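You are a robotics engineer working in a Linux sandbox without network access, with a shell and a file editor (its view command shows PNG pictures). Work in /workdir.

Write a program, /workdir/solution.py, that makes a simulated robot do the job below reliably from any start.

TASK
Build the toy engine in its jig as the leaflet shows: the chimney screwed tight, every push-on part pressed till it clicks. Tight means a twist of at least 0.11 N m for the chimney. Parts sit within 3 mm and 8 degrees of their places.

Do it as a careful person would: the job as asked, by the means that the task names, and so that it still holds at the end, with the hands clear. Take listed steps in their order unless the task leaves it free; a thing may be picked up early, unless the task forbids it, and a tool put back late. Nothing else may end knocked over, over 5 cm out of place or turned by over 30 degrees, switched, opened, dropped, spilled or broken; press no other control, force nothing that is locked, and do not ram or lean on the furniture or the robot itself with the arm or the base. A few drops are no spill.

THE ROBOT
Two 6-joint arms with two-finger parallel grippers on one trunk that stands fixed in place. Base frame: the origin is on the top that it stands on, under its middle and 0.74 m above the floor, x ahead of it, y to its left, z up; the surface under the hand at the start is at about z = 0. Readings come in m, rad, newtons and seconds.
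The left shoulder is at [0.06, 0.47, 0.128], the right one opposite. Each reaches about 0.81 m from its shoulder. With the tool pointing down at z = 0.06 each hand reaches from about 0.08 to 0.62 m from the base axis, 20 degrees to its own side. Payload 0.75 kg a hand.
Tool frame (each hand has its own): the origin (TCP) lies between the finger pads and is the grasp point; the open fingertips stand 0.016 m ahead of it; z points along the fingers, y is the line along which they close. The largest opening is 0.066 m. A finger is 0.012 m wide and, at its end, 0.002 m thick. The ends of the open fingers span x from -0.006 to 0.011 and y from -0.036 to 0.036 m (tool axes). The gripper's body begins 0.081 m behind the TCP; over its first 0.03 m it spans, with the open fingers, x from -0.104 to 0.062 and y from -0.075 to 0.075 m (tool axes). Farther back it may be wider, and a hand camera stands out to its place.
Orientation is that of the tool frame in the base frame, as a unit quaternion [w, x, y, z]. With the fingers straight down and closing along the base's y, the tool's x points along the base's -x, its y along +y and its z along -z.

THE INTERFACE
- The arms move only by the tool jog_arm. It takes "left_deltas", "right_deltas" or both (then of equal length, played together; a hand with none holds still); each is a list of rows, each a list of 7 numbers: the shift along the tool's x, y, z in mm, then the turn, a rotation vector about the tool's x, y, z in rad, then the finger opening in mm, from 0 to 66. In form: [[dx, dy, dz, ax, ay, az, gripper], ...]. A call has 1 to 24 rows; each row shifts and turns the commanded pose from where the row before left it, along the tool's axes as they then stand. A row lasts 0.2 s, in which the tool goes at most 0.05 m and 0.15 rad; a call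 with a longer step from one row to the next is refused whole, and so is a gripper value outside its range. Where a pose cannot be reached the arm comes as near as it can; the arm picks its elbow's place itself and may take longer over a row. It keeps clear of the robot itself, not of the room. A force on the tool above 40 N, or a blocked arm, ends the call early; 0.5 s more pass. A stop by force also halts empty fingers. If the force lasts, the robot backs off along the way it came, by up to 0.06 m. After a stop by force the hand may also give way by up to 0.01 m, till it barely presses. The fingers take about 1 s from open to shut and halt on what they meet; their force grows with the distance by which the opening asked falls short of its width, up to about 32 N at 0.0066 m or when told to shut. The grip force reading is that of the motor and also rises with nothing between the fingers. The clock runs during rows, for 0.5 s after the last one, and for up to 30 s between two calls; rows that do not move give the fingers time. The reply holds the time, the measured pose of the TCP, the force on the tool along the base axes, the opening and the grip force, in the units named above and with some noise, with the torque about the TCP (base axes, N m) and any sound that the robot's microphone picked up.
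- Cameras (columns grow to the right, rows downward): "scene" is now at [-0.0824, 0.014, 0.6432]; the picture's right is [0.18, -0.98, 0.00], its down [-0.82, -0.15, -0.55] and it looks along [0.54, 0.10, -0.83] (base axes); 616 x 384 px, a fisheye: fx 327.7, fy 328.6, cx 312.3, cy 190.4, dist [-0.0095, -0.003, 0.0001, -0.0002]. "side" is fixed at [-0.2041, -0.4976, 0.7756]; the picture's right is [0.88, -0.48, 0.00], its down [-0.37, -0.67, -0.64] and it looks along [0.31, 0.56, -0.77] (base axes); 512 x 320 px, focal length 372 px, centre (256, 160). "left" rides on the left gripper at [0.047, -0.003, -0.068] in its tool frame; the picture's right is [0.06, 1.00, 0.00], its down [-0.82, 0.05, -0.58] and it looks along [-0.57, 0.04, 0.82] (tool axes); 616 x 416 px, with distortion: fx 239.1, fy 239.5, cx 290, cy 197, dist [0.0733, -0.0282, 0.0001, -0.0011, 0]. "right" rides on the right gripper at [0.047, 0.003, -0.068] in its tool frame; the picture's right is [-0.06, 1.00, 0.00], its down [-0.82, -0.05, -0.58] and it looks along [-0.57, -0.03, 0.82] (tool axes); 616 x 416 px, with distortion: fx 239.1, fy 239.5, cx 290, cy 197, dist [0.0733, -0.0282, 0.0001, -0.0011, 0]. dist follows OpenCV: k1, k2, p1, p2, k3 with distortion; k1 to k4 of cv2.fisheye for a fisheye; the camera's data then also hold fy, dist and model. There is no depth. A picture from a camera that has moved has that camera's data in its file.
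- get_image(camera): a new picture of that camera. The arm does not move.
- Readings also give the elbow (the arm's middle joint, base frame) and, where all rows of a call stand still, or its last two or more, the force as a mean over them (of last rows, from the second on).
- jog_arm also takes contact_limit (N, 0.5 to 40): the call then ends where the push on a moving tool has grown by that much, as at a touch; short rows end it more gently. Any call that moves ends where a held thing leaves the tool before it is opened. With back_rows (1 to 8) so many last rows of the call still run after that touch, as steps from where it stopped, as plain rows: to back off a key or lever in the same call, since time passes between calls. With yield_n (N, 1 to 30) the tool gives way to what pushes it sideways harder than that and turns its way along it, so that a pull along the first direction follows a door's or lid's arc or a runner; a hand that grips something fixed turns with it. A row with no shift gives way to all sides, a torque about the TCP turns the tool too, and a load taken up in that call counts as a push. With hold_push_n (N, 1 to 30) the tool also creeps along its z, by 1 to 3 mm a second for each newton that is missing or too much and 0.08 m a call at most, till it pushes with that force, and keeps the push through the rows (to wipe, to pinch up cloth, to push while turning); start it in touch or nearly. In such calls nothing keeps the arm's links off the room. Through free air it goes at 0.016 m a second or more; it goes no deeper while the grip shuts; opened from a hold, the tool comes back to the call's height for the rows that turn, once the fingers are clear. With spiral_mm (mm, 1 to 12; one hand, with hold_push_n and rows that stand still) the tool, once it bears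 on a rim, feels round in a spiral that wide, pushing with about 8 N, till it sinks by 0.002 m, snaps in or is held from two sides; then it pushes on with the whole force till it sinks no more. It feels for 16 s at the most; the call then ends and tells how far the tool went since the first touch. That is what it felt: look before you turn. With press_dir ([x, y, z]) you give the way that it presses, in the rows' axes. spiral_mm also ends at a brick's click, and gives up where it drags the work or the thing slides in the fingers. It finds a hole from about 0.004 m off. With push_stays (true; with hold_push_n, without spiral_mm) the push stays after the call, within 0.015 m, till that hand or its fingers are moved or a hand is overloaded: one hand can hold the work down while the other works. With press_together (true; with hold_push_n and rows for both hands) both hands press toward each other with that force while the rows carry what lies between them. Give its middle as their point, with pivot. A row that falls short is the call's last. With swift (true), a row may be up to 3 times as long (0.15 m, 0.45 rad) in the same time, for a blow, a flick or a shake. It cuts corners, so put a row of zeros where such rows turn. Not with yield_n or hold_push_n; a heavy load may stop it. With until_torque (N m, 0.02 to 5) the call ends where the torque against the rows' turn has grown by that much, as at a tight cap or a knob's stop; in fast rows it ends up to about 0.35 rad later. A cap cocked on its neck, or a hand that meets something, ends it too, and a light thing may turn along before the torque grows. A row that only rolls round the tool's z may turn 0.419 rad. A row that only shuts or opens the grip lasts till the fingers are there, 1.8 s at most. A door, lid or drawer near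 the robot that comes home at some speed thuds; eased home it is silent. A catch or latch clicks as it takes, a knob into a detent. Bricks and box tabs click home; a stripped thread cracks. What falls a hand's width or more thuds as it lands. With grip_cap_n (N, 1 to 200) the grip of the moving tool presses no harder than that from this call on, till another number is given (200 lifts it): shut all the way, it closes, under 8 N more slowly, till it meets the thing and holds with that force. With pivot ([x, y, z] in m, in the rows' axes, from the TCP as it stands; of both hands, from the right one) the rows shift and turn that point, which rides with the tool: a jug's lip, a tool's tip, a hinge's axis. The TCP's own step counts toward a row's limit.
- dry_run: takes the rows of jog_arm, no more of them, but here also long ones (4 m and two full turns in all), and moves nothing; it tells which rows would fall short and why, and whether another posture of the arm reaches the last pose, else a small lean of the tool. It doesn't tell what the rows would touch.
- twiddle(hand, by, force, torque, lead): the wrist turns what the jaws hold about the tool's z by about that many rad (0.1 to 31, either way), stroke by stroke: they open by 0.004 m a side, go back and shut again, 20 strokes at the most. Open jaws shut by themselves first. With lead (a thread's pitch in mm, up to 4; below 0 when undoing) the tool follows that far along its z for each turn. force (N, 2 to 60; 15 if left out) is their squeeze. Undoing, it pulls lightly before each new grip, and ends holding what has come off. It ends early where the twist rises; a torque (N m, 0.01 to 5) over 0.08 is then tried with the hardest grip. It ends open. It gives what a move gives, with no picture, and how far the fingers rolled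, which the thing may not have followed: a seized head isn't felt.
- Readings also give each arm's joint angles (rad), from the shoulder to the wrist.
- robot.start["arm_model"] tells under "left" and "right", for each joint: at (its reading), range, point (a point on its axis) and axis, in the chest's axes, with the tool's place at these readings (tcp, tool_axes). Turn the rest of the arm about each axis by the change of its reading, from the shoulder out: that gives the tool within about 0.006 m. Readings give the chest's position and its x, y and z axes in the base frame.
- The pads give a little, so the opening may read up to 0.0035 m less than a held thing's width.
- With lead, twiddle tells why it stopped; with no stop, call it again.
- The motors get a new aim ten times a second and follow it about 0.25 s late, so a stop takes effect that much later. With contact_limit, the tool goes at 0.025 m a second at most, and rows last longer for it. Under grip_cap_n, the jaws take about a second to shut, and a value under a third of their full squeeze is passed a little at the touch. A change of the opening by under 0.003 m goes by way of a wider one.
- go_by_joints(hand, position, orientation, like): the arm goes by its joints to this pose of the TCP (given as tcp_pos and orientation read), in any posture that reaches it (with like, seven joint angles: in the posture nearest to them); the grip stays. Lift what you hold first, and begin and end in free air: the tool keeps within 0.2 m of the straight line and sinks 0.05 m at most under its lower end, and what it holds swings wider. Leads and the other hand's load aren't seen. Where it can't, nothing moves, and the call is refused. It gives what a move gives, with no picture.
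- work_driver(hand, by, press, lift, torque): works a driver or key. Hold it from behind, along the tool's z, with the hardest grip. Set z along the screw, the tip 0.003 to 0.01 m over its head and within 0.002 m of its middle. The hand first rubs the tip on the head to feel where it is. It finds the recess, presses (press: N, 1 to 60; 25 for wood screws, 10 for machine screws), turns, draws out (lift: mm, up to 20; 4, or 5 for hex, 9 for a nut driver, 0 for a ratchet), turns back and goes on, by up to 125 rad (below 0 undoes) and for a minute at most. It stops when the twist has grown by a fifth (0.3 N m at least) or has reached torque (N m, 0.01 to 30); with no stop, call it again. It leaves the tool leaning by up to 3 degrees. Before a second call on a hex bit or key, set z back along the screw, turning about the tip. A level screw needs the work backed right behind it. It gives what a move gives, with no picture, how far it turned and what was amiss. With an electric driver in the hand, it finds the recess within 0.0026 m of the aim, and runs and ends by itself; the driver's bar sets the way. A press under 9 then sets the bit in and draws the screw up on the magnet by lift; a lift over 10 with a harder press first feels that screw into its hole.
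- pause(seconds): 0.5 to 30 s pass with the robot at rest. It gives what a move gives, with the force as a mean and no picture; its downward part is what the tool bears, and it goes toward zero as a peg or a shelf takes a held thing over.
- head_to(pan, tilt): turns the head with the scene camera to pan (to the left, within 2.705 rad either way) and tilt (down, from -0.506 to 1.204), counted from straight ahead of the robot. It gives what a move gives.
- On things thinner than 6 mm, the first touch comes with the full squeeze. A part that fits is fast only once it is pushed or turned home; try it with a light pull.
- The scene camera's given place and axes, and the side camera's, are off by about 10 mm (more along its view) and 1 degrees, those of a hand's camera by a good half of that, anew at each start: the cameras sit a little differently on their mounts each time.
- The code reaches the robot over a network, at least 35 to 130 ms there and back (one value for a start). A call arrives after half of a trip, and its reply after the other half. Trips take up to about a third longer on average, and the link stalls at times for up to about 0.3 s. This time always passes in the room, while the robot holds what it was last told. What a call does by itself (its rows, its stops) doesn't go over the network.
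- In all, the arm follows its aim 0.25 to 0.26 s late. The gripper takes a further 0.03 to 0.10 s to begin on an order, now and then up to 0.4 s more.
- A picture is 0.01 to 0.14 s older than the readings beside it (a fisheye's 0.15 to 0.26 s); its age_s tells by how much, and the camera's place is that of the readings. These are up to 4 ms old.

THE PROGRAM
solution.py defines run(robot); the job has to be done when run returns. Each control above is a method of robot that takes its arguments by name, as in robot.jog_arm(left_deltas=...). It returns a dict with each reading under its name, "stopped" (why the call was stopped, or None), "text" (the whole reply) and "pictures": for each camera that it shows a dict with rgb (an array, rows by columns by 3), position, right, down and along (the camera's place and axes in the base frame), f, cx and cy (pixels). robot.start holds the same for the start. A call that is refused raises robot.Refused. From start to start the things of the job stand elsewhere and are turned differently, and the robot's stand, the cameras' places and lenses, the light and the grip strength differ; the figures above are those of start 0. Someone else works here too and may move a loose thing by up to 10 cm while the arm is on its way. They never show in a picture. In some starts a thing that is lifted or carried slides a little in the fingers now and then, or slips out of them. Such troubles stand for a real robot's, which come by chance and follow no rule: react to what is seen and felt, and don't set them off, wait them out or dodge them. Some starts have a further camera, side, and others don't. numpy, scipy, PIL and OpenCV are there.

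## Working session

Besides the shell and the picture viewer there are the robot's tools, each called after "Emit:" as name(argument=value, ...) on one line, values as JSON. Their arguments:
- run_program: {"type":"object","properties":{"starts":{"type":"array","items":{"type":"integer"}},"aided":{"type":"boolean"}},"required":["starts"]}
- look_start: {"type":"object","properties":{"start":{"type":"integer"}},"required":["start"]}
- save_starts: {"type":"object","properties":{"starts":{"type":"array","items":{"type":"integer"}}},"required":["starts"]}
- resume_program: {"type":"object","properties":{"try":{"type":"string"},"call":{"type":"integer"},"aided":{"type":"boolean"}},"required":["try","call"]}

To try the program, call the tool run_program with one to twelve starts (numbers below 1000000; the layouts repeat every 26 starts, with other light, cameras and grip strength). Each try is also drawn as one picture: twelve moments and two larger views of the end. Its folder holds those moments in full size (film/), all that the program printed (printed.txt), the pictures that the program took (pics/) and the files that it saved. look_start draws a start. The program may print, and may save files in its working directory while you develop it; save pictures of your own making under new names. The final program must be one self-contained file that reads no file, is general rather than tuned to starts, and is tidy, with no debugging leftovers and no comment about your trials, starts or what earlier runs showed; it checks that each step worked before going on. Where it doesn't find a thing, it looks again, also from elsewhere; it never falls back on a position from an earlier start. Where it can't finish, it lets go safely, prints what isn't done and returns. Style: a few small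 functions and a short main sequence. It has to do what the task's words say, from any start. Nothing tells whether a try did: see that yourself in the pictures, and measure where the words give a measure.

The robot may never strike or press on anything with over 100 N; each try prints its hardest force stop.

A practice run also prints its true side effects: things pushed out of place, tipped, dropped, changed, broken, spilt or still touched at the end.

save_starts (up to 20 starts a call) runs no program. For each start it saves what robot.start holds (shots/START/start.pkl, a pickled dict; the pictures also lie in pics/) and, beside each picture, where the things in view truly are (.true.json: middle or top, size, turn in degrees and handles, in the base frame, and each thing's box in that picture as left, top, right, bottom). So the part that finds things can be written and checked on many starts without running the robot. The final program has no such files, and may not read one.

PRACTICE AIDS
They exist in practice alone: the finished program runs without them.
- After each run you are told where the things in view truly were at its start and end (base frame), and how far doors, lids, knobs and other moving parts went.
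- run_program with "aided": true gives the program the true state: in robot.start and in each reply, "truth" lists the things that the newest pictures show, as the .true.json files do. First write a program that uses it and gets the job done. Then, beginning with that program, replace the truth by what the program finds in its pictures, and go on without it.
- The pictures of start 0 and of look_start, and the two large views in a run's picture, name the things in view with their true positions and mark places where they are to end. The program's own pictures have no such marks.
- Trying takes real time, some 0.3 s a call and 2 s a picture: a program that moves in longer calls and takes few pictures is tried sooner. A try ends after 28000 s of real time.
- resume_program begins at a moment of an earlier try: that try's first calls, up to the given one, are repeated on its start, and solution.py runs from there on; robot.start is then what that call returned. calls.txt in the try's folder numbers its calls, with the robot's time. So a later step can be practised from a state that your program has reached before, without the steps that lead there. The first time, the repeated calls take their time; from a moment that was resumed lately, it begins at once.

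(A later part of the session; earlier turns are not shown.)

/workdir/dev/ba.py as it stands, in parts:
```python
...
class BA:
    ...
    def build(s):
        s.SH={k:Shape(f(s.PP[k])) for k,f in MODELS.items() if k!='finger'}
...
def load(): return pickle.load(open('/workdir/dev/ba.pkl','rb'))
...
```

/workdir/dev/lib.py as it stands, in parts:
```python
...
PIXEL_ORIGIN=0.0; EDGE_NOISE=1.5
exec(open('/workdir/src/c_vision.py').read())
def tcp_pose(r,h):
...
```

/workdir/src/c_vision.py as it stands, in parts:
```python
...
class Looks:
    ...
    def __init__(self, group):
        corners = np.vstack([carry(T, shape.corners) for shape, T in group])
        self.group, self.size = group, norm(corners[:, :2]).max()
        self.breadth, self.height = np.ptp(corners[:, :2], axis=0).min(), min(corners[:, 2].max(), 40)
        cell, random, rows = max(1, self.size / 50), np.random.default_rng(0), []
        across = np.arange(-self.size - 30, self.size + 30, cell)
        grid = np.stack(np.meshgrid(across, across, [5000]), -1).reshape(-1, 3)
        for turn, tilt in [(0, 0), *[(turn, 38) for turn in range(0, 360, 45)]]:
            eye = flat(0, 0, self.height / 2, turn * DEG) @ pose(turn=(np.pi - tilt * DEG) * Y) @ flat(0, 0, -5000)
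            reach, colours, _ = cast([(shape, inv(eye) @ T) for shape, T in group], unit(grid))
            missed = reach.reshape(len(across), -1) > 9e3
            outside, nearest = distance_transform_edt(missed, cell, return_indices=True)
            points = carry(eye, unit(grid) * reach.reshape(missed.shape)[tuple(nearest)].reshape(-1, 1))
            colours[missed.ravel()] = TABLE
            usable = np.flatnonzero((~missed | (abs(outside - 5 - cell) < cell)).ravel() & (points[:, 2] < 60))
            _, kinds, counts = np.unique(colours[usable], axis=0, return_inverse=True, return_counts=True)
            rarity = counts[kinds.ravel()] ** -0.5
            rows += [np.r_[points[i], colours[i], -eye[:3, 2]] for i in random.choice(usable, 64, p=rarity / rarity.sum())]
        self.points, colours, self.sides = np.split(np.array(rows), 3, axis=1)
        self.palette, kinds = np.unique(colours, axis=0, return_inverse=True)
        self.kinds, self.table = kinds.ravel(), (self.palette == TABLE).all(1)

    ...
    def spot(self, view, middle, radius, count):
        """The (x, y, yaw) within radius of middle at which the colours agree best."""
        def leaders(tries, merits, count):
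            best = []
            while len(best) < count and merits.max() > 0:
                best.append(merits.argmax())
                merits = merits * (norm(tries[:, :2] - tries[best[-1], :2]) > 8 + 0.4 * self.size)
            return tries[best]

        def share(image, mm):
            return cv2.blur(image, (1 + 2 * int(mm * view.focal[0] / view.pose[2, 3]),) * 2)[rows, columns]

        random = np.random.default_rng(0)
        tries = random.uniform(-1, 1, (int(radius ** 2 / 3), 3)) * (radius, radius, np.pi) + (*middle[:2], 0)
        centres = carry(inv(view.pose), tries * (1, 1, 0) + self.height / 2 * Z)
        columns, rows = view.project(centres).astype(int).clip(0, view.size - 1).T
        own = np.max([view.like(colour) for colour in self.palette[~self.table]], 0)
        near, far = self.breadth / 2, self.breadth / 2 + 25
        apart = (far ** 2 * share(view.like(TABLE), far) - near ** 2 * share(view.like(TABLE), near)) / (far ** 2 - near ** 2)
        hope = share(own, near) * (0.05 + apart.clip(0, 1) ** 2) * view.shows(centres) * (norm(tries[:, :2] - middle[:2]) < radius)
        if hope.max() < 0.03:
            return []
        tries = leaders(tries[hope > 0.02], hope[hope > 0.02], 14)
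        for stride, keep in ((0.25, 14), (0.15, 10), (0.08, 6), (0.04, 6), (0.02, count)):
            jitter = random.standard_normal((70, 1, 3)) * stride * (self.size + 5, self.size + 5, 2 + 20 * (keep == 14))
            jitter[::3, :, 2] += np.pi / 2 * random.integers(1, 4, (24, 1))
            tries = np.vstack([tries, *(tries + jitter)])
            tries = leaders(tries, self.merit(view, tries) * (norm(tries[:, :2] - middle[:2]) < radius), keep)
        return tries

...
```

```bash
cd /workdir; cat src/d_arm.py src/e_calibration.py src/f_cell.py src/g_work.py
```

```text
# ---------------------------------------------------------------- the arms

JOINTS = [0, 1, 3, 4, 5, 6]
TRAIL = np.array([1.5, 11, 6, 2, 2.5, 2.5]) / 1000  # how far friction keeps each joint behind its aim (rad)
STIFFNESS = np.array([43, 265, 227, 10, 37, 10])  # N m / rad
FINGERS_DOWN = pose(turn=np.pi * Y)


class Arm:
    """One arm. Its true joint angles are the read ones plus offsets; all poses asked of it are true ones."""

    def __init__(self, robot, side):
        start, model = robot.start, robot.start['arm_model'][side]
        chest = framed(start['chest position'], *start['chest axes'])
        self.robot, self.side, self.opening = robot, side, 66.0
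        self.axes = unit(np.array(model['axis'])[JOINTS] @ chest[:3, :3].T)
        self.pivots = carry(chest, np.array(model['point'])[JOINTS] * 1000)
        self.rest, self.limits = np.array(model['at'])[JOINTS], np.array(model['range'])[JOINTS]
        self.rest_tool = chest @ framed(model['tcp'], *model['tool_axes'])
        self.given_mount = inv(self.rest_tool) @ View(start['pictures'][side]).given
        self.mount, self.offsets = self.given_mount, np.zeros(6)
        self.note(start)
        self.command = pose(self.tool[:3, 3] + 6 * Z) @ FINGERS_DOWN
        self.sag, self.trail = self.joints - self.solve(self.command, self.joints), TRAIL

    def chain(self, joints):
        """The tool's pose at these joint angles, and how each joint moves it."""
        T, axes, pivots = np.eye(4), [], []
        for axis, pivot, angle in zip(self.axes, self.pivots, joints - self.rest):
            axes.append(T[:3, :3] @ axis)
            pivots.append(carry(T, pivot))
            T = T @ pose(pivot, axis * angle) @ pose(-pivot)
        T = T @ self.rest_tool
        return T, np.c_[np.cross(axes, T[:3, 3] - pivots), axes].T

    def solve(self, target, joints):
        """The joint angles near these that give the pose, or None."""
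        for _ in range(25):
            T, slopes = self.chain(joints)
            change = np.linalg.lstsq(slopes, gap(T, target), rcond=None)[0]
            joints = joints + change / max(1, abs(change).max() / 0.4)
            if abs(change).max() < 1e-4:
                return joints
        return None

    def note(self, reply):
        w, *xyz = reply[self.side + '_orientation']
        read = pose(np.array(reply[self.side + '_tcp_pos']) * 1000, Rotation.from_quat([*xyz, w]).as_rotvec())
        self.joints = self.solve(read, np.array(reply[self.side + '_joint angles'])[JOINTS])
        self.gap = reply[self.side + '_finger_gap'] * 1000
        self.force = np.array(reply[self.side + '_wrist_force'])
        self.twist = -read[:3, 2] @ reply[self.side + '_torque']
        self.reply = reply

    @property
    def tool(self):
        return self.chain(self.joints + self.offsets)[0]

    def look(self):
        """A new picture, with the pose of the camera that took it."""
        view = View(self.robot.get_image(camera=self.side)['pictures'][self.side])
        view.joints, view.pose, view.fingers = self.joints, self.tool @ self.mount, fingers(self.gap, inv(self.mount))
        return view

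    @property
    def aim(self):
        """The read joint angles at which the arm would come to rest but for friction."""
        return self.solve(self.command, self.joints) + self.sag

    def send(self, aims, **options):
        """Plays these aims; tells whether nothing stopped it."""
        poses = [self.command]
        for aim in aims:
            poses += between(poses[-1], self.chain(aim - self.sag)[0], 48, 0.145)
        rows = [[*unstep(inv(a) @ b).tolist(), float(self.opening)] for a, b in zip(poses, poses[1:])]
        for first in range(0, len(rows), 24):
            self.note(self.robot.jog_arm(**{self.side + '_deltas': rows[first:first + 24]}, **options))
            if self.reply['stopped']:
                self.command = self.chain(self.joints)[0]
                return False
        self.command = poses[-1]
        return True

    def route(self, targets, pace=35):
        """Read joint angles along straight lines through these poses, or None where one is out of reach."""
        T, joints, way = self.tool, self.joints + self.offsets, []
        for target in targets:
            for T in between(T, target, pace, pace / 300):
                joints = self.solve(T, joints)
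                if joints is None or ((joints - self.offsets)[:, None] * (1, -1) < self.limits * (1, -1) + 0.02).any():
                    return None
                way.append(joints - self.offsets)
        return way

    def go(self, *targets, pace=35):
        """Moves through these poses, each joint's aim leading it by as much as it trails, and learns how much that is."""
        way = self.route(targets, pace)
        if way is None:
            return False
        before = [self.joints, *way][-min(len(way) + 1, 3)]
        moves = np.diff([self.joints, *way], axis=0)
        sense = np.clip(np.where(abs(moves) > 0.001, moves, way - self.joints) / 0.001, -1, 1)
        aims = list(way + sense * self.trail)
        if not self.send(aims + aims[-1:] * 2):
            return False
        lag, moved = aims[-1] - self.joints, self.joints - before
        sense = np.sign(np.where(abs(moved) > 0.002, moved, lag))
        excess = lag - np.where(abs(moved) > 0.002, sense * self.trail, lag.clip(-self.trail, self.trail))
        self.sag = self.sag - 0.6 * excess
        self.trail = (self.trail + 0.1 * sense * excess * (pace < 10)).clip(0.5 * TRAIL, 1.6 * TRAIL)
        return True

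    def ease(self, target, within=(0.5, 0.6, 1.5), tries=5):
        """Creeps to a pose nearby till it is within so many mm; tells whether it got there."""
        for _ in range(tries):
            if (abs(gap(self.tool, target)) < np.r_[within, [0.6 * DEG] * 3]).all():
                return True
            self.go(target, pace=4)
        return (abs(gap(self.tool, target)[:3]) < 3 * np.array(within)).all()

    def grip(self, opening):
        self.opening = opening
        self.send([self.aim] * 3)

    def push(self, force, rows=4):
        """Bears down with this force (N) and none sideways, by aiming the soft joints beyond where they are."""
        torque = self.chain(self.joints + self.offsets)[1][2] * -force / 1000
        aim = self.joints + torque / STIFFNESS + self.trail * np.clip(torque, -1, 1)
        return self.send([*np.linspace(self.aim, aim, rows + 1)[1:], aim, aim])


# ---------------------------------------------------------------- calibration

JOINT_ERRORS = np.array([0.7, 0.5, 0.7, 2, 2, 2.5]) * DEG


def alone(name, T=np.eye(4)):
    return [(SHAPES[name], T)]


def fingers(gap_mm, T=np.eye(4)):
    return alone('finger', T @ flat(0, gap_mm / 2)) + alone('other finger', T @ flat(0, -gap_mm / 2))


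def seen_from(view, things):
    """Things given in the base frame, and the fingers of a hand's camera, as they lie before the camera."""
    return [(shape, inv(view.pose) @ T) for shape, T in things] + view.fingers


def tool_doubt(view, T, mm, degrees):
    """What an error of the camera's pose by this much does to a thing at T, in the thing's frame."""
    A = adjoint(inv(T) @ view.pose)
    return A @ spread(mm, degrees) @ A.T


def calibrate(arms, jig, sightings):
    """Sets the arms' joint offsets and camera mounts that explain the sightings best; gives the jig's pose.

    A sighting is an arm, its read joint angles (None for its own fingers), a fitted pose and that pose's doubt.
    """
    usual = np.r_[30, 30, 1, 0.002, 0.002, 0.1, np.tile(np.r_[JOINT_ERRORS, [5] * 3, [0.6 * DEG] * 3], len(arms))]
    errors = np.zeros(len(usual))
    for round_ in range(8):
        rows, misses = [np.diag(1 / usual)], [errors / usual]
        for arm, joints, seen, doubt in sightings:
            own, slopes = 6 + 12 * arms.index(arm), np.zeros((6, len(usual)))
            T = arm.given_mount @ step(errors[own + 6:own + 12]) @ seen
            slopes[:, own + 6:own + 12] = adjoint(inv(seen))
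            if joints is not None:
                tool, by_joint = arm.chain(joints + errors[own:own + 6])
                slopes[:, :6] = -np.eye(6)
                slopes[:, own:own + 6] = adjoint(inv(T) @ pose(turn=-unstep(tool)[3:])) @ by_joint
                T = inv(jig @ step(errors[:6])) @ tool @ T
            scale = inv(np.linalg.cholesky(doubt))
            if round_ > 2:
                scale /= np.sqrt(1 + (norm(scale @ unstep(T)) / 4) ** 2)
            rows.append(scale @ slopes)
            misses.append(scale @ unstep(T))
        errors -= np.linalg.lstsq(np.vstack(rows), np.concatenate(misses), rcond=None)[0]
    for arm, own in zip(arms, errors[6:].reshape(-1, 12)):
        arm.offsets, arm.mount = own[:6], arm.given_mount @ step(own[6:])
    return jig @ step(errors[:6])


# ---------------------------------------------------------------- the work place

def raised(T, height):
    return flat(0, 0, height) @ T


def placed(group, T):
    return [(shape, T @ inside) for shape, inside in group]


def seat_of(part):
    return flat(part.seat[0], 0, part.seat[1])


BODY = np.vstack([Shape([solid], 14).points for solid in (
    box(DARK, (-24, 24), (-75, 75), (-111, -81)), box(DARK, (-125, -20), (-22, 22), (-150, -95)),
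    box(DARK, (20, 62), (-14, 14), (-90, -60)), box(DARK, (-40, 40), (-40, 40), (-230, -111)))])
FINGER = Shape(finger()[:1], 4).points


def hand_points(opening):
    return np.vstack([BODY, FINGER + (0, opening / 2, 0), FINGER * (1, -1, 1) - (0, opening / 2, 0)])


class Cell:
    """The robot, and what it knows of the things round it."""

    def __init__(self, robot):
        self.robot, self.arms = robot, [Arm(robot, 'left'), Arm(robot, 'right')]
        self.jig = self.engine = None
        self.fixtures, self.loose, self.built = alone('post'), {}, []

    def others(self, part=None):
        """All things that stand about but this part."""
        loose = [(SHAPES[other.name], T) for other, T in self.loose.items() if other != part]
        return self.fixtures + loose + (placed(self.built, self.engine) if self.built else [])

    def travel(self, arm, target, load=()):
        """Goes up, across and down to a pose, by the lowest way that is clear of everything."""
        points = np.vstack([hand_points(max(arm.opening, arm.gap)), *[carry(T, shape.points[::7]) for shape, T in load]])
        start, ways = arm.tool, []
        for height in (0, 100, 130, 160, 190, 230):
            first, last = (raised(T, max(height - T[2, 3], 0)) for T in (start, target))
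            middle = between(first, last, 1e9, 1e9)[0] @ step(unstep(inv(last) @ first) / 2)
            for x, y in (middle[:2, 3], (self.jig[0, 3], first[1, 3]), (self.jig[0, 3], last[1, 3])):
                corner = flat(x - middle[0, 3], y - middle[1, 3]) @ middle
                across = between(first, corner, 12, 0.1) + between(corner, last, 12, 0.1)
                room = clearance(np.vstack([carry(T, points) for T in across]), self.others())
                ways.append((height / 40 + norm(corner[:3, 3] - middle[:3, 3]) / 100 - min(room, 12), [first, corner, last, target]))
        for _, way in sorted(ways, key=lambda pair: pair[0]):
            if arm.route(way) is not None:
                return arm.go(*way)
        return False

    def park(self, arm):
        side = np.sign(arm.pivots[0, 1])
        return flat(230, 430 * side, 260, -90 * DEG * side) @ FINGERS_DOWN


def viewpoint(arm, point, distance, yaw=0, pitch=0, roll=0):
    """A tool pose from which the hand's camera sees a point between the fingers (angles in degrees)."""
    side = np.sign(arm.pivots[0, 1])
    T = flat(0, 0, 0, (yaw - 90) * side * DEG) @ pose(turn=-pitch * DEG * Y) @ pose(turn=-roll * side * DEG * X) @ FINGERS_DOWN
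    T[:3, 3] = point - T[:3, :3] @ (arm.mount[:3, 3] + distance * unit(np.array([-0.42, 0, 0.9])))
    return T


def learn_arm(cell, arm, first_guess, sightings):
    """Looks at the jig from many sides to learn where the hand and its camera truly are."""
    good = 0
    for angles in ((270, 0, 0, 0), (250, 30, 8, 0), (250, -30, 8, 0), (280, 0, 25, 0), (220, 0, -18, 0),
                   (220, 0, 0, 18), (220, 0, 0, -14), (170, 0, 0, 0)):
        if not arm.go(viewpoint(arm, cell.jig[:3, 3], *angles)):
            continue
        view = arm.look()
        guess, doubt = cell.jig, tool_doubt(view, cell.jig, 4, 2 if good < 3 else 1)
        if not good:
            for _, found in spot(view, alone('jig'), cell.jig[:3, 3], 70, 1):
                guess = found @ flat(0, 0, 0, np.pi * (found[:2, 0] @ guess[:2, 0] < 0))
            doubt = spread((8, 8, 12), (3, 3, 4))
        fit = Fit(view, alone('jig'), inv(view.pose) @ guess, doubt, view.fingers)
        if fit.quality > 0.6:
            good += 1
            sightings.append((arm, view.joints, fit.pose, 2 * fit.doubt + tool_doubt(view, cell.jig, 0.7, 0.15)))
            if good > 4:
                fit = Fit(view, fingers(66), inv(arm.mount), tool_doubt(view, arm.tool, 2, 0.3))
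                sightings += [(arm, None, fit.pose, 9 * fit.doubt + spread(0.3, 0.3))] * bool(fit.quality > 0.5)
            cell.jig = calibrate(cell.arms, first_guess, sightings)
    return good > 4


# ---------------------------------------------------------------- picking and placing

def grasp_for(cell, arm, part):
    """The tool's pose in the part's frame."""
    yaw = 0 if cell.engine[1, 0] * arm.pivots[0, 1] < 0 else np.pi
    return flat(part.hold[0], 0, part.hold[1], yaw) @ FINGERS_DOWN @ flat(-2.3 * (part.name != 'chimney'), 0)


def pick(cell, arm, part):
    """Picks the part up; gives its pose in the tool's frame, or None."""
    group, where = alone(part.name), cell.loose.pop(part)
    grasp = grasp_for(cell, arm, part)
    top = group[0][0].corners[:, 2].max() if part.name != 'footplate' else 22
    arm.opening = min(66, part.width + 12)
    cell.travel(arm, raised(where @ grasp, 70))
    for doubt, height in ((spread((6, 6, 1.5), (0.5, 0.5, 6)), top - part.hold[1] + 16 + 8), (spread((2, 2, 1), (0.4, 0.4, 2)), 0)):
        view = arm.look()
        fit = Fit(view, group, inv(view.pose) @ where, doubt, seen_from(view, cell.others()))
        if fit.quality < 0.35:
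            return None
        where = view.pose @ fit.pose
        where = flat(*where[:3, 3], yaw_of(where))
        arm.go(raised(where @ grasp, height + 2), pace=12)
        arm.ease(raised(where @ grasp, height), (1, 1, 1))
    held = inv(arm.tool) @ where
    arm.grip(0)
    view = arm.look()
    fit = Fit(view, group, inv(view.pose) @ where, spread((1, 1.5, 0.7), (0.5, 0.5, 1.5)), seen_from(view, cell.others()))
    say('gripped', arm.gap, six(inv(grasp) @ inv(held)), six(inv(grasp) @ inv(arm.mount @ fit.pose)))
    return arm.mount @ fit.pose


def sight(cell, arm, part, held, loose=1.0):
    """One picture of the held part and the engine; gives the part's pose in the tool's frame."""
    view, group = arm.look(), alone(part.name)
    fit = Fit(view, group, inv(arm.mount) @ held, spread((loose, 0.3, 0.5 * loose), (0.3, loose, 0.3)),
              seen_from(view, cell.others()), wide=loose > 0.5)
    base = cell.built + alone('jig', flat(0, 0, -BED))
    others = view.fingers + placed(group, fit.pose)
    seen = Fit(view, base, inv(view.pose) @ cell.engine, tool_doubt(view, cell.engine, 1.5 * loose, 0.25), others, wide=loose > 0.5)
    say('sight', part.name, 'held %.2f' % fit.quality, six(inv(held) @ arm.mount @ fit.pose), 'engine %.2f' % seen.quality, seen.count, np.sqrt(np.diag(seen.doubt))[:3], six(inv(cell.engine) @ view.pose @ seen.pose))
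    cell.engine = view.pose @ seen.pose
    return arm.mount @ fit.pose


def line_up(cell, arm, part, held):
    if part.name == 'footplate':
        cell.travel(arm, cell.engine @ seat_of(part) @ flat(0, 60, 40) @ inv(held), alone(part.name, held))
        for y in (45, 28):
            arm.go(cell.engine @ seat_of(part) @ flat(0, y, 18) @ inv(held), pace=6)
            held = sight(cell, arm, part, held)
        arm.go(cell.engine @ seat_of(part) @ flat(0, 0, 18) @ inv(held), pace=4)
        return held
    cell.travel(arm, raised(cell.engine @ seat_of(part), part.entry + 15) @ inv(held), alone(part.name, held))
    for round_ in range(4):
        held = sight(cell, arm, part, held, 1.0 if round_ == 0 else 0.4)
        target = cell.engine @ raised(seat_of(part), part.entry + 3) @ inv(held)
        say(' miss', six(inv(target) @ arm.tool))
        if round_ and norm(gap(arm.tool, target)[:2]) < 0.7:
            break
        arm.ease(target)
    return held


def screw_down(cell, arm, part, held):
    """Turns the chimney that stands on its stud, stroke by stroke, till it is tight; tells whether it is."""
    roll = np.eye(6)[5]
    x, y, z = (arm.tool @ held)[:3, 3]
    heading = 60 * DEG - np.sign(arm.pivots[0, 1]) * 45 * DEG
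    for stroke in range(16):
        arm.grip(40)
        start = flat(x, y, z + part.hold[1] - 0.3 * stroke, heading) @ FINGERS_DOWN
        arm.go(start)
        arm.ease(start, (0.7, 0.7, 2))
        arm.grip(0)
        a = gap(start, arm.tool)
        arm.push(4)
        b = gap(start, arm.tool)
        aim = arm.aim
        free = arm.send([aim + roll * angle for angle in np.arange(0.06, 2.1, 0.06)], until_torque=0.12)
        say(stroke, free, arm.gap, a[:3], b[:3], gap(start, arm.tool)[:3], arm.force, arm.twist, arm.sag * 1000)
        if not free:
            twists = []
            for _ in range(25):
                arm.send([arm.aim + 0.03 * roll] * 2)
                twists.append(arm.twist)
                if len(twists) > 1 and min(twists[-2:]) > 0.22:
                    say(np.array(twists))
                    return True
            say(np.array(twists))
    return False
```

```bash
cd /workdir; for f in load hooks steps show lay det3 det4; do echo "### $f"; cat dev/$f.py; done; ls runs; ls shots | head -40; nproc
```

```text
### load
# loads the sources as one namespace
import sys,pickle,json,os,glob,time
os.environ["OMP_NUM_THREADS"]="1";os.environ["OPENBLAS_NUM_THREADS"]="1"
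sys.path[:0]=['/workdir/dev']
TABLE=(105,138,168);PIXEL_ORIGIN=0.0; EDGE_NOISE=1.5
for _f in sorted(glob.glob('/workdir/src/*.py')): exec(compile(open(_f).read(),_f,'exec'))
cv2.setNumThreads(1)
np.set_printoptions(precision=2,suppress=True,linewidth=200)
from sheet import sheet,lab
TRUE={'engine chassis':'chassis','geared wheelset':'geared wheelset','plain wheelset':'wheelset','engine motor':'motor','ballast weight':'weight','green boiler':'boiler','green cell':'cell','red footplate':'footplate','chimney':'chimney','yellow dome':'dome','headlamp':'headlamp','blue cab':'cab','cab roof':'roof','coal bunker':'bunker','engine leaflet':'leaflet'}
def truth_poses(tr):
    out={}
    for t in (tr['things'] if isinstance(tr,dict) else tr):
        n=TRUE.get(t['name'])
        if n:
            c=np.array(t['centre'])*1000; T=flat(c[0],c[1],c[2] if 'wheel' in n else c[2]-t['size'][2]*500,t['yaw']*DEG)
            out[n]=T@flat(6.5,0) if n=='chassis' else T
    return out
def overlay(view,edges_list,s=2,crop=None,gamma=1):
    im=(255*(view.rgb.clip(0,255)/255)**gamma).astype(np.uint8)[:,:,::-1]
    im=cv2.resize(im,None,fx=s,fy=s,interpolation=cv2.INTER_CUBIC)
    for e in edges_list:
        if len(e.points)==0: continue
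        off,cl=e.match(1.0)
        for p,o,c in zip(e.pixels,off,cl):
            col=(0,255,0) if abs(o)<.8 and c>.3 else (255,0,255)
            q=((p+.5)*s-.5).round().astype(int); cv2.rectangle(im,tuple(q),tuple(q+(s>2.5)),col,-1)
    if crop is not None: x0,x1,y0,y1=(np.array(crop)*s).astype(int); im=im[y0:y1,x0:x1]
    return im
def six(T): u=unstep(T); return np.r_[u[:3],u[3:]/DEG].round(2)
class Fake:
    def __init__(s,start): s.start=start
    def get_image(s,camera): return {'pictures':{camera:s.pic}}
def replay(arm,e):
    arm.note(e['read']); arm.robot.pic=e['pic']; return arm.look()
### hooks
# dev-only: logging, overlays, checkpoints
import re
LOG=open('log.txt','a'); CALLS=[0]; PICS=[]
def say(*a): print('[%d]'%CALLS[0],*[np.round(x,2) if isinstance(x,(float,np.floating)) else x for x in a],file=LOG,flush=True)
class Counting:
    def __init__(s,r): s.r=r; s.start=r.start; s.Refused=r.Refused; s.last=None
    def __getattr__(s,n):
        def call(**k):
            CALLS[0]+=1; r=getattr(s.r,n)(**k); s.last=r
            extra=[l for l in r.get('text','').split('\n') if l.strip() and not re.match(r"(clock|(left|right)_(tcp_pos|orientation|wrist_force|mean force|torque|finger_gap|gripper_force|joint angles|elbow)|chest|head pan|(left|right) joints allow|truth|truly)",l)] if n!='get_image' else []
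            extra+=[l for l in r.get('text','').split('\n') if re.search('click|sound|hear|thud|crack|micro',l) and l not in extra]
            extra=[l[:170] for l in extra if not l.startswith('stops so far')]
            if extra and n!='dry_run': say('  >>',n,extra)
            return r
        return call
_View=View.__init__; _Fit=Fit.__init__
def _vinit(s,p): _View(s,p); s.call=CALLS[0]; s.picture=p; s.fits=[]; PICS.append(s)
def _finit(s,view,group,*a,**k): _Fit(s,view,group,*a,**k); view.fits.append((s,group))
View.__init__=_vinit; Fit.__init__=_finit
NAME={id(v):k for k,v in SHAPES.items()}
def pack(g): return [(NAME.get(id(s),'?'),T) for s,T in g]
def unpack(g): return [(SHAPES[n],T) for n,T in g]
def dump():
    out=[dict(call=v.call,pic=v.picture,pose=v.pose,fingers=pack(v.fingers),fits=[dict(group=pack(g),pose=f.pose,quality=f.quality,pixels=getattr(getattr(f,'edges',0),'pixels',None),hits=getattr(f,'hits',None)) for f,g in v.fits]) for v in PICS]
    pickle.dump(out,open('views.pkl','wb'))
def checkpoint(cell,tag,**extra):
    st={k:(pack(v) if k in('fixtures','built') else {tuple(p):T for p,T in v.items()} if k=='loose' else v) for k,v in vars(cell).items() if k not in('robot','arms')}
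    st['arms']=[{k:v for k,v in vars(a).items() if k not in('robot','reply')} for a in cell.arms]
    pickle.dump((CALLS[0],st,extra),open('ck_%d.pkl'%CALLS[0],'wb')); say('CHECKPOINT',tag)
def restore(robot,path):
    CALLS[0],st,extra=pickle.load(open('/workdir/runs/'+path,'rb')); cell=Cell.__new__(Cell); cell.robot=robot; cell.arms=[]
    for d in st.pop('arms'): a=Arm.__new__(Arm); vars(a).update(d); a.robot=robot; cell.arms.append(a)
    by={(p.name,round(p.seat[0]/20)):p for p in PARTS}
    for k,v in st.items(): setattr(cell,k,unpack(v) if k in('fixtures','built') else {by[p[0],round(p[1][0]/20)]:T for p,T in v.items()} if k=='loose' else v)
    return cell,extra
### steps
def boot(robot):
    cell=Cell(robot)
    for a in cell.arms: a.go(flat(230,a.tool[1,3],290)@FINGERS_DOWN,cell.park(a))
    robot.head_to(pan=0,tilt=1.2); r=robot.get_image(camera='scene'); View(r['pictures']['scene']); T={**truth_poses(robot.start['truth']),**truth_poses(r['truth'])}
    cell.jig=first=flat(165,20,0,-90*DEG); S=[]
    for a in cell.arms[::-1]:
        say(learn_arm(cell,a,first,S),six(cell.jig),a.offsets/DEG,six(inv(a.given_mount)@a.mount))
        if a.side=='right': a.go(raised(a.tool,60),cell.park(a))
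    cell.engine=raised(cell.jig,BED); cell.fixtures+=alone('jig',cell.jig)+alone('rack',flat(140,260,0,-90*DEG))+alone('leaflet',T['leaflet'])
    for p in PARTS: cell.loose[p]=T[p.name] if 'wheel' not in p.name else flat(140,{-40:260,4:312,48:208}[p.seat[0]],26,-90*DEG)
    checkpoint(cell,'calibrated'); return cell
def trial(cell,a,p,forces=(4,8,12,16,20,25)):
    held=pick(cell,a,p); assert held is not None; held=line_up(cell,a,p,held); checkpoint(cell,'lined '+p.name,held=held)
    press(cell,a,p,held,forces)
def press(cell,a,p,held,forces,finish=True):
    off=lambda: six(inv(cell.engine@seat_of(p))@a.tool@held)
    to=lambda h: cell.engine@raised(seat_of(p),h)@inv(held)
    for h in (p.entry+5,p.entry+2.5): a.go(to(h),pace=4)
    a.ease(to(p.entry),(.5,.5,1.5)); say('eased',off()); keep=a.sag,a.trail
    for h in [p.entry-2.5,*np.arange(p.entry-5,-1,-7)]: a.go(to(h),pace=3); a.sag,a.trail=keep; say('down',h,off(),a.force)
    for F in forces:
        ok=a.push(F); say('push',F,off(),a.reply.get(a.side+'_mean force'))
        if not ok: break
    if not finish: return
    a.send([a.joints]*3); held=sight(cell,a,p,held); say('relaxed',off(),a.force); a.grip(min(66,a.gap+4)); T=a.tool; say('open',a.gap); a.go(raised(T,14),pace=4); say('up',six(inv(T)@a.tool)); a.opening=min(66,a.gap+16); a.go(raised(T,50),pace=12)
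    v=a.look(); base=cell.built+alone('jig',flat(0,0,-BED)); E=Fit(v,base,inv(v.pose)@cell.engine,spread(1,.5),seen_from(v,alone(p.name,cell.engine@seat_of(p))))
    f=Fit(v,alone(p.name),E.pose@seat_of(p),spread((1,1,2),1),seen_from(v,cell.fixtures)+placed(base,E.pose)); say('SEAT',p.name,f.quality,six(inv(E.pose)@f.pose),p.seat)
    cell.built+=alone(p.name,seat_of(p)); checkpoint(cell,p.name)
### show
# usage: show.py run call[,call..] [scale] [x0,x1,y0,y1] [cols]  -> pics/t.png
exec(open('/workdir/dev/load.py').read())
V=pickle.load(open(glob.glob('/workdir/runs/%s*/views.pkl'%sys.argv[1])[0],'rb'))
if len(sys.argv)<3:
    for v in V: print(v['call'],[(f['group'][0][0],round(float(f['quality']),2)) for f in v['fits']])
    sys.exit()
s=float(sys.argv[3]) if len(sys.argv)>3 else 2; crop=[int(x) for x in sys.argv[4].split(',')] if len(sys.argv)>4 else [130,470,20,300]; ims=[]
for c in sys.argv[2].split(','):
    raw=c.endswith('r'); v=[v for v in V if v['call']==int(c.rstrip('r'))][-1]; im=overlay(View(v['pic']),[],s,None,.75).copy()
    for f in v['fits']*(not raw):
        if f['pixels'] is not None:
            for p,h in zip(f['pixels'],f['hits']):
                q=((p+.5)*s-.5).round().astype(int); cv2.rectangle(im,tuple(q),tuple(q+(s>1.9)),(0,255,0) if h>.3 else (255,0,255),-1)
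    x0,x1,y0,y1=(np.array(crop)*s).astype(int); t=np.zeros((y1-y0,x1-x0,3),np.uint8); im=im[y0:y1,x0:x1]; t[:im.shape[0],:im.shape[1]]=im
    ims.append(lab(t,c+' '+' '.join('%.2f'%f['quality'] for f in v['fits'][-3:])))
sheet(ims,'/workdir/pics/t.png',int(sys.argv[5]) if len(sys.argv)>5 else min(2,len(ims)))
### lay
exec(open('/workdir/dev/load.py').read())
def layout(s):
    T={}
    for f in sorted(glob.glob('/workdir/shots/%d/pics/*.true.json'%s)): T.update(truth_poses(json.load(open(f))))
    return T
if __name__=='__main__':
  for s in range(26):
    T=layout(s); o=[]
    for n,P in T.items():
        if 'wheel' in n or n=='leaflet': continue
        r=min(norm(P[:2,3]-(60,470)),norm(P[:2,3]-(60,-470))); p=norm(P[:2,3])
        if r<200 or p<170 or r>520: o.append('%s(%d,%d,%d) r%d p%d'%(n,P[0,3],P[1,3],yaw_of(P)/DEG,r,p))
    print(s,len(T),'; '.join(o))
### det3
exec(open('/workdir/dev/lay.py').read().split("if __name__")[0])
RACK=alone('rack')+alone('geared wheelset',flat(0,0,26))+alone('wheelset',flat(52,0,26))+alone('wheelset',flat(-52,0,26))
N=['jig','rack','leaflet','chassis','footplate','boiler','cab','roof','bunker','motor','cell','chimney','weight','dome','headlamp']
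t=time.time(); LK={n:Looks(RACK if n=='rack' else alone(n)) for n in N}; print(time.time()-t)
def data():
    for s in (4,8,12,15):
        e=pickle.load(open('/workdir/runs/010_start%d/log.pkl'%s,'rb'))['L'][0]; yield s,e['pic']
    for s in (1,2,3,16,24): yield s,pickle.load(open('/workdir/shots/%d/start.pkl'%s,'rb'))['pictures']['scene']
for s,pic in data():
    v=View(pic); T=layout(s); T['jig']=flat(165,20,0,-90*DEG); T['rack']=flat(*T['geared wheelset'][:2,3],0,yaw_of(T['geared wheelset'])); T['jig']=T['rack']@flat(240,25); o=[]; t=time.time()
    for n in N:
        c=[]
        for m,Q in LK[n].find(v,np.array([50,0,0.]),520,None if n=='jig' else yaw_of(T['jig'])):
            ok=n in T and norm(Q[:2,3]-T[n][:2,3])<30
            c.append('%s%d'%('*' if ok else '',100*m)+('(%d)'%(wrap(yaw_of(Q)-yaw_of(T[n]))/DEG) if ok else ''))
        o.append(n[:4]+' '+' '.join(c[:1]+[x for x in c[1:] if '*' not in x or '*' not in c[0]][:1]))
    print(s,'%.0fs'%(time.time()-t),'|'.join(o))
### det4
exec(open('/workdir/dev/det3.py').read().split("for s,pic in data")[0])
ims=[]
for s,pic in data():
    v=View(pic); T=layout(s); T['rack']=flat(*T['geared wheelset'][:2,3],0,yaw_of(T['geared wheelset'])); T['jig']=T['rack']@flat(240,25); o=[]
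    for n in ('leaflet','rack','jig'):
        if n not in T: continue
        L=LK[n]; t=np.r_[T[n][:2,3],yaw_of(T[n])]; tr=t+np.random.default_rng(0).normal(size=(3000,3))*(15,15,.03); m=L.merit(v,tr); b=tr[m.argmax()]
        sp=L.spot(v,np.array([50,0,0.]),520,3)
        o.append('%s best %.2f %s spot %s %s'%(n,m.max(),(b-t)[:2].round(),L.merit(v,sp).round(2),norm(sp[:,:2]-b[:2]).round()))
        if n=='jig':
            f=Fit(v,L.group,inv(v.pose)@flat(*b[:2],0,b[2]),spread(5,1)); x,y=v.project(carry(f.pose,[100,0,5.3])).astype(int); ims.append(cv2.resize(v.rgb[y-15:y+15,x-15:x+15,::-1].clip(0,255).astype('uint8'),None,fx=4,fy=4,interpolation=0))
    print(s,' | '.join(o))
    if s==15: big=cv2.cvtColor(pic['rgb'],cv2.COLOR_RGB2BGR)
a=np.hstack(ims); cv2.imwrite('pics/t.png',np.vstack([a,cv2.resize(big,(a.shape[1],673))]))
002_start1
004_start0
005_start0
006_start0
007_start1
007_start2
007_start3
008_start3
009_start3
010_start12
010_start15
010_start4
010_start8
011_start5
012_start5
013_start0
014_start0
014_start12
014_start5
015_start0
015_start5
016_start0
016_start5
017_start0
018_start0
019_start0
020_start0
021_start0
022_start0
023_start0
024_start0
025_start0
026_start0
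027_start0
028_start0
029_start0
030_start0
0
1
10
11
12
13
14
15
16
17
18
19
2
20
21
22
23
24
25
3
4
5
6
7
8
9
2
```

```bash
cd /workdir; python - <<'E'
import pickle,cv2,numpy as np
ims=[]
for s in (4,8,12,15):
    e=pickle.load(open('/workdir/runs/010_start%d/log.pkl'%s,'rb'))['L'][0]; ims.append(e['pic']['rgb'][:,:,::-1])
a=np.vstack([np.hstack(ims[:2]),np.hstack(ims[2:])]); cv2.imwrite('pics/t.png',cv2.resize(a,None,fx=1.4,fy=1.4,interpolation=cv2.INTER_CUBIC))
E
python dev/lay.py; cat shots/0/pics/*scene.true.json | python -c "
import json,sys
d=json.load(sys.stdin); d=d['things'] if isinstance(d,dict) else d
for t in d: print({k:t[k] for k in t if k!='box'})"
```

```text
0 15 cell(153,377,-119) r131 p406; cab(84,-314,-106) r157 p325
1 15 
2 15 chassis(44,279,-69) r190 p283; boiler(86,-57,-85) r413 p103
3 15 chassis(16,147,-105) r325 p148; cab(197,-333,-106) r193 p386
4 15 chassis(58,292,-100) r177 p298; cab(140,-348,-113) r145 p375
5 15 
6 15 chassis(9,165,-78) r308 p165; cell(229,375,-51) r193 p439; footplate(49,-148,-109) r322 p155; cab(125,-323,-62) r160 p346
7 15 chassis(55,140,-88) r329 p150; cell(162,377,-76) r138 p410; cab(136,-333,-100) r156 p359
8 15 cell(204,398,-117) r160 p447
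9 15 chassis(-4,168,-91) r308 p168
10 15 chassis(47,287,-82) r182 p291; boiler(78,-92,-84) r378 p120; cell(174,382,-69) r144 p419; cab(195,-326,-115) r197 p379
11 15 cab(200,-348,-98) r185 p401
12 15 footplate(33,-164,-76) r307 p167
13 15 cab(152,-342,-114) r157 p374
14 15 chassis(55,296,-102) r173 p301
15 15 footplate(10,-166,-98) r308 p166
16 14 motor(-67,-86,87) r404 p109; cell(19,-328,106) r147 p328; cab(230,367,77) r198 p433
17 15 cell(200,334,-75) r195 p389; footplate(30,-149,-96) r322 p151; cab(100,-295,-74) r179 p311
18 15 cell(183,379,-59) r153 p420; footplate(35,-150,-81) r320 p154; cab(100,-305,-81) r169 p320
19 15 chassis(5,158,-92) r316 p158; footplate(38,-155,-72) r315 p159
20 15 footplate(-1,-165,-88) r311 p165; headlamp(137,-286,-106) r199 p317; cab(35,-316,-69) r156 p317
21 15 
22 15 cell(174,390,-94) r139 p427; cab(155,-326,-82) r172 p360
23 15 chassis(2,151,-93) r323 p151; cab(180,-335,-96) r180 p380
24 14 boiler(17,-124,-79) r348 p125; cell(113,334,-72) r145 p352; footplate(-3,-288,-104) r192 p288; cab(206,-377,-105) r173 p429
25 15 cab(169,-331,-67) r176 p371
{'name': 'engine chassis', 'centre': [0.041, 0.218, 0.012], 'size': [0.183, 0.04, 0.023], 'yaw': -92.0, 'tilt': 0, 'foot_top_z': [0.0, 0.023]}
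{'name': 'geared wheelset', 'centre': [0.14, 0.26, 0.026], 'size': [0.037, 0.057, 0.037], 'yaw': -90.0, 'tilt': 15, 'foot_top_z': [0.003, 0.049]}
{'name': 'plain wheelset', 'centre': [0.14, 0.312, 0.026], 'size': [0.037, 0.057, 0.037], 'yaw': -90.0, 'tilt': 15, 'foot_top_z': [0.003, 0.049]}
{'name': 'plain wheelset', 'centre': [0.14, 0.208, 0.026], 'size': [0.037, 0.057, 0.037], 'yaw': -90.0, 'tilt': 15, 'foot_top_z': [0.003, 0.049]}
{'name': 'engine motor', 'centre': [0.243, 0.106, 0.008], 'size': [0.047, 0.02, 0.015], 'yaw': -106.0, 'tilt': 0, 'foot_top_z': [0.0, 0.015]}
{'name': 'ballast weight', 'centre': [0.251, 0.272, 0.011], 'size': [0.022, 0.022, 0.022], 'yaw': -56.0, 'tilt': 0, 'foot_top_z': [0.0, 0.022]}
{'name': 'green boiler', 'centre': [0.116, -0.173, 0.025], 'size': [0.088, 0.036, 0.049], 'yaw': -94.0, 'tilt': 0, 'foot_top_z': [0.0, 0.049]}
{'name': 'green cell', 'centre': [0.153, 0.377, 0.007], 'size': [0.05, 0.014, 0.014], 'yaw': -119.0, 'tilt': 0, 'foot_top_z': [0.0, 0.014]}
{'name': 'red footplate', 'centre': [0.033, -0.177, 0.035], 'size': [0.17, 0.058, 0.069], 'yaw': -93.0, 'tilt': 0, 'foot_top_z': [0.0, 0.069]}
{'name': 'chimney', 'centre': [0.247, -0.082, 0.015], 'size': [0.023, 0.023, 0.029], 'yaw': -101.0, 'tilt': 0, 'foot_top_z': [0.0, 0.029]}
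{'name': 'yellow dome', 'centre': [0.275, -0.217, 0.009], 'size': [0.019, 0.019, 0.018], 'yaw': -60.0, 'tilt': 0, 'foot_top_z': [0.0, 0.018]}
{'name': 'headlamp', 'centre': [0.171, -0.298, 0.009], 'size': [0.012, 0.014, 0.018], 'yaw': -109.0, 'tilt': 0, 'foot_top_z': [0.0, 0.018]}
{'name': 'blue cab', 'centre': [0.084, -0.314, 0.022], 'size': [0.038, 0.05, 0.044], 'yaw': -106.0, 'tilt': 0, 'foot_top_z': [0.0, 0.044]}
{'name': 'cab roof', 'centre': [0.297, -0.164, 0.007], 'size': [0.041, 0.055, 0.014], 'yaw': -91.0, 'tilt': 0, 'foot_top_z': [0.0, 0.015]}
{'name': 'coal bunker', 'centre': [0.376, -0.173, 0.012], 'size': [0.023, 0.046, 0.024], 'yaw': -68.0, 'tilt': 0, 'foot_top_z': [0.0, 0.024]}
{'name': 'engine leaflet', 'centre': [0.413, 0.096, 0.133], 'size': [0.42, 0.193, 0.265], 'yaw': -89.0, 'tilt': 0, 'foot_top_z': [0.0, 0.265]}
```

View /workdir/pics/t.png

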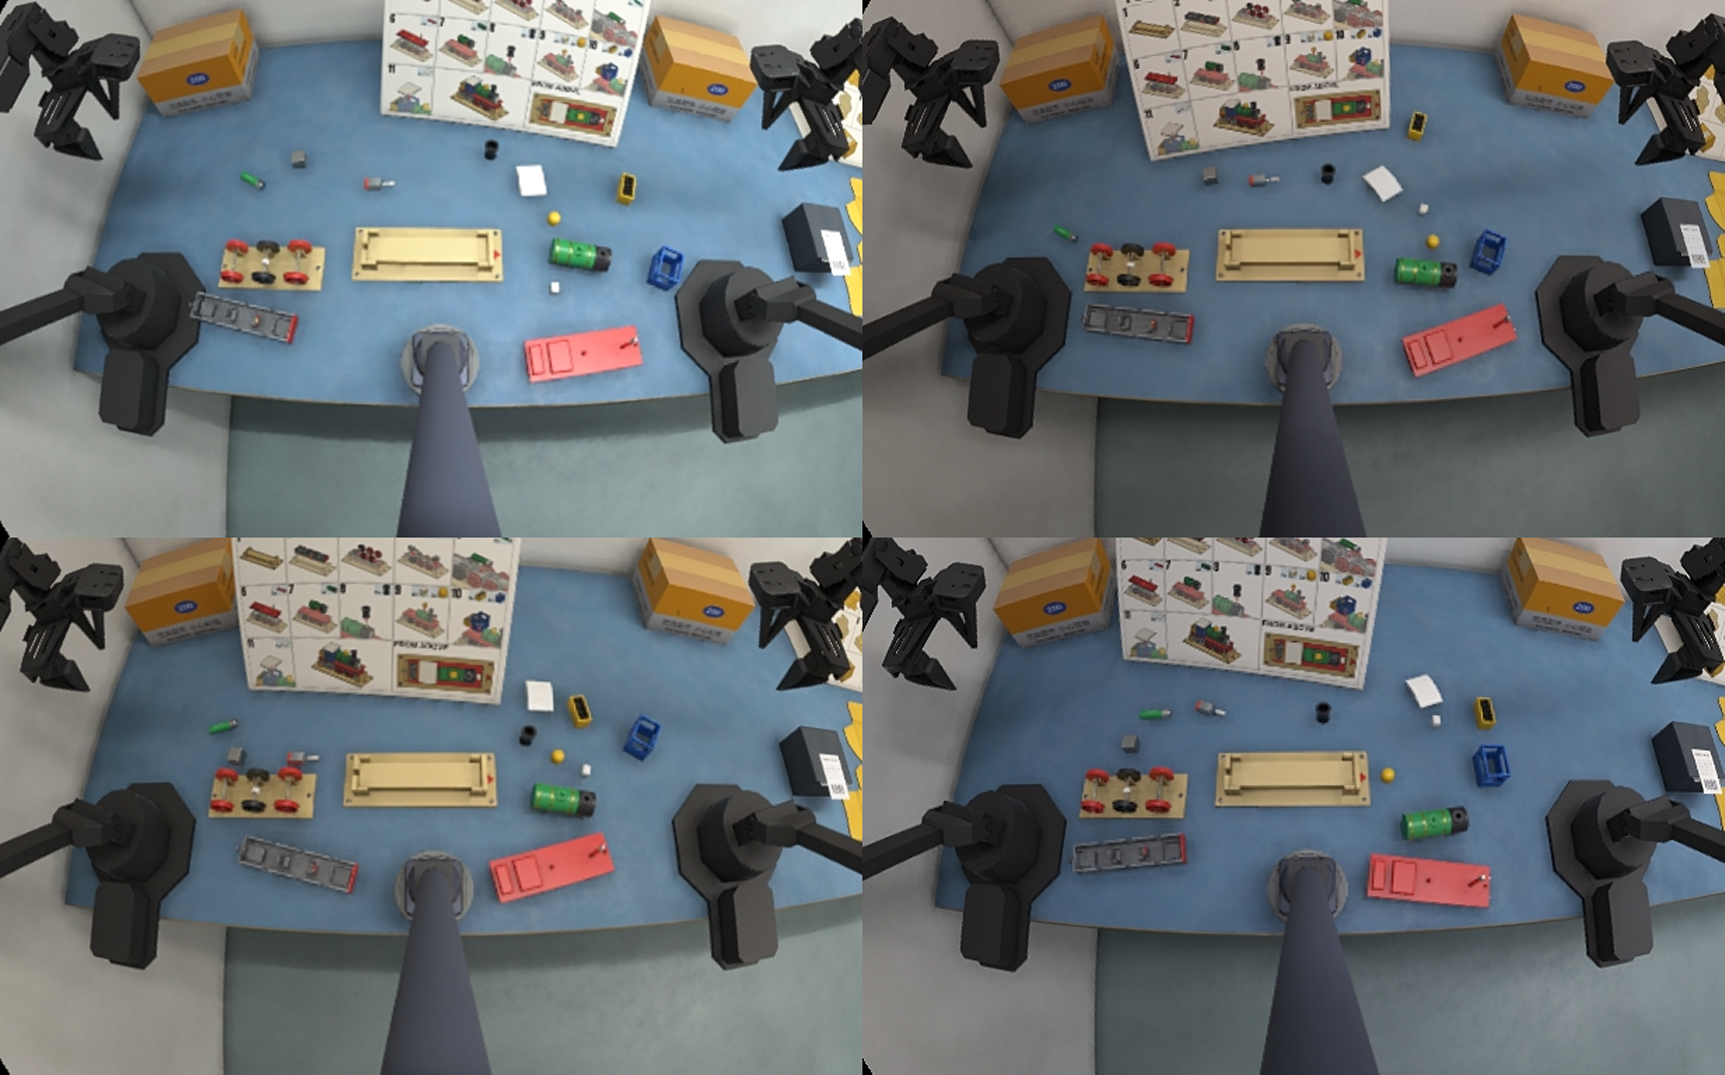

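```bash
cd /workdir
python - <<'E'
import re
s=open('src/c_vision.py').read()
s=s.replace("""        tries = leaders(tries[hope > 0.02], hope[hope > 0.02], 14)
        for stride, keep in ((0.25, 14), (0.15, 10), (0.08, 6), (0.04, 6), (0.02, count)):
            jitter = random.standard_normal((70, 1, 3)) * stride * (self.size + 5, self.size + 5, 2 + 20 * (keep == 14))
""","""        tries = leaders(tries[hope > 0.02], hope[hope > 0.02], 24)
        for stride, keep in ((0.25, 20), (0.2, 14), (0.12, 8), (0.08, 6), (0.05, 4), (0.03, 4), (0.02, count)):
            jitter = random.standard_normal((70, 1, 3)) * stride * (self.size + 5, self.size + 5, 2 + 20 * (keep == 20))
            jitter[1::3] *= 0.3
""")
s=s.replace("usable = np.flatnonzero((~missed | (abs(outside - 5 - cell) < cell)).ravel() & (points[:, 2] < 60))",
"usable = np.flatnonzero((~missed | (abs(outside - 5 - cell) < cell)).ravel() & (points[:, 2] < 60))")
open('src/c_vision.py','w').write(s)
E
sed -i "s/^N=.*/N=sys.argv[1].split(',') if len(sys.argv)>1 else ['jig','rack','leaflet','chassis','footplate','boiler','cab','roof','bunker','motor','cell','chimney','weight','dome','headlamp']/" dev/det3.py
python dev/det3.py jig,rack,leaflet; sed -i 's/^exec(open(.\/workdir\/dev\/det3.py.).read().split("for s,pic in data")\[0\])/&/' dev/det4.py; python dev/det4.py jig,rack,leaflet
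```

```text
0.5551865100860596
4 11s jig *48(0) 17|rack *29(0) 5|leaf 9 *7(0)
8 12s jig *51(0) 19|rack *30(0) 4|leaf *10(0) 7
12 10s jig *34(-179) 13|rack *21(0) 4|leaf 7 6
15 8s jig *38(0) 17|rack *27(0) 2|leaf 6 5
1 8s jig *44(0) 18|rack 4 2|leaf 5 3
2 6s jig *43(0) 19|rack *28(0) 4|leaf 6 *4(0)
3 7s jig *46(-179) 16|rack *27(0) 4|leaf 4 *4(0)
16 9s jig *34(179) 9|rack 2 1|leaf 10 7
24 9s jig *49(0) 18|rack *28(0) 2|leaf 5 4
0.44292783737182617
4 leaflet best 0.47 [-12.   4.] spot [0.47 0.44 0.36] [ 29.  82. 138.] | rack best 0.42 [ 1. -6.] spot [0.43 0.29 0.29] [  2.  88. 329.] | jig best 0.75 [-2. -5.] spot [0.76 0.51 0.48] [ 0. 78. 63.]
8 leaflet best 0.50 [-18.   2.] spot [0.47 0.4  0.32] [  6. 108. 218.] | rack best 0.43 [ -0. -11.] spot [0.44 0.28 0.27] [  1. 314. 104.] | jig best 0.74 [ 0. -3.] spot [0.75 0.52 0.46] [ 1. 56. 58.]
12 leaflet best 0.45 [ 7. -9.] spot [0.45 0.39 0.39] [ 11. 149. 178.] | rack best 0.34 [18. 17.] spot [0.36 0.29 0.28] [  1. 345.  71.] | jig best 0.58 [18. 16.] spot [0.56 0.44 0.38] [ 16.  70. 249.]
15 leaflet best 0.44 [ -4. -12.] spot [0.45 0.4  0.38] [  7. 120. 173.] | rack best 0.37 [17.  3.] spot [0.39 0.25 0.25] [  2. 165.  73.] | jig best 0.59 [19.  2.] spot [0.62 0.45 0.45] [ 1. 76. 63.]
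1 leaflet best 0.30 [-28.  17.] spot [0.36 0.31 0.31] [149.   5. 300.] | rack best 0.34 [ 1. 24.] spot [0.28 0.26 0.24] [173.  80. 187.] | jig best 0.68 [ 2. 24.] spot [0.68 0.5  0.43] [ 3. 62. 76.]
2 leaflet best 0.40 [3. 5.] spot [0.41 0.34 0.32] [  1. 148. 104.] | rack best 0.39 [14.  2.] spot [0.39 0.26 0.25] [  1. 103. 156.] | jig best 0.65 [ 9. -1.] spot [0.63 0.49 0.46] [ 6. 81. 49.]
3 leaflet best 0.30 [-21. -11.] spot [0.31 0.3  0.26] [  6. 146. 121.] | rack best 0.37 [-10.   7.] spot [0.38 0.27 0.26] [  3. 323.  91.] | jig best 0.71 [-7.  7.] spot [0.69 0.49 0.43] [ 1. 78. 70.]
16 rack best 0.42 [-9. 12.] spot [0.26 0.25 0.24] [ 92. 313.  61.] | jig best 0.57 [-8. -0.] spot [0.59 0.45 0.35] [ 2. 62. 66.]
24 rack best 0.38 [-8. -7.] spot [0.38 0.26 0.26] [  2. 329. 161.] | jig best 0.68 [-11.  -6.] spot [0.68 0.49 0.48] [ 1. 78. 72.]
```

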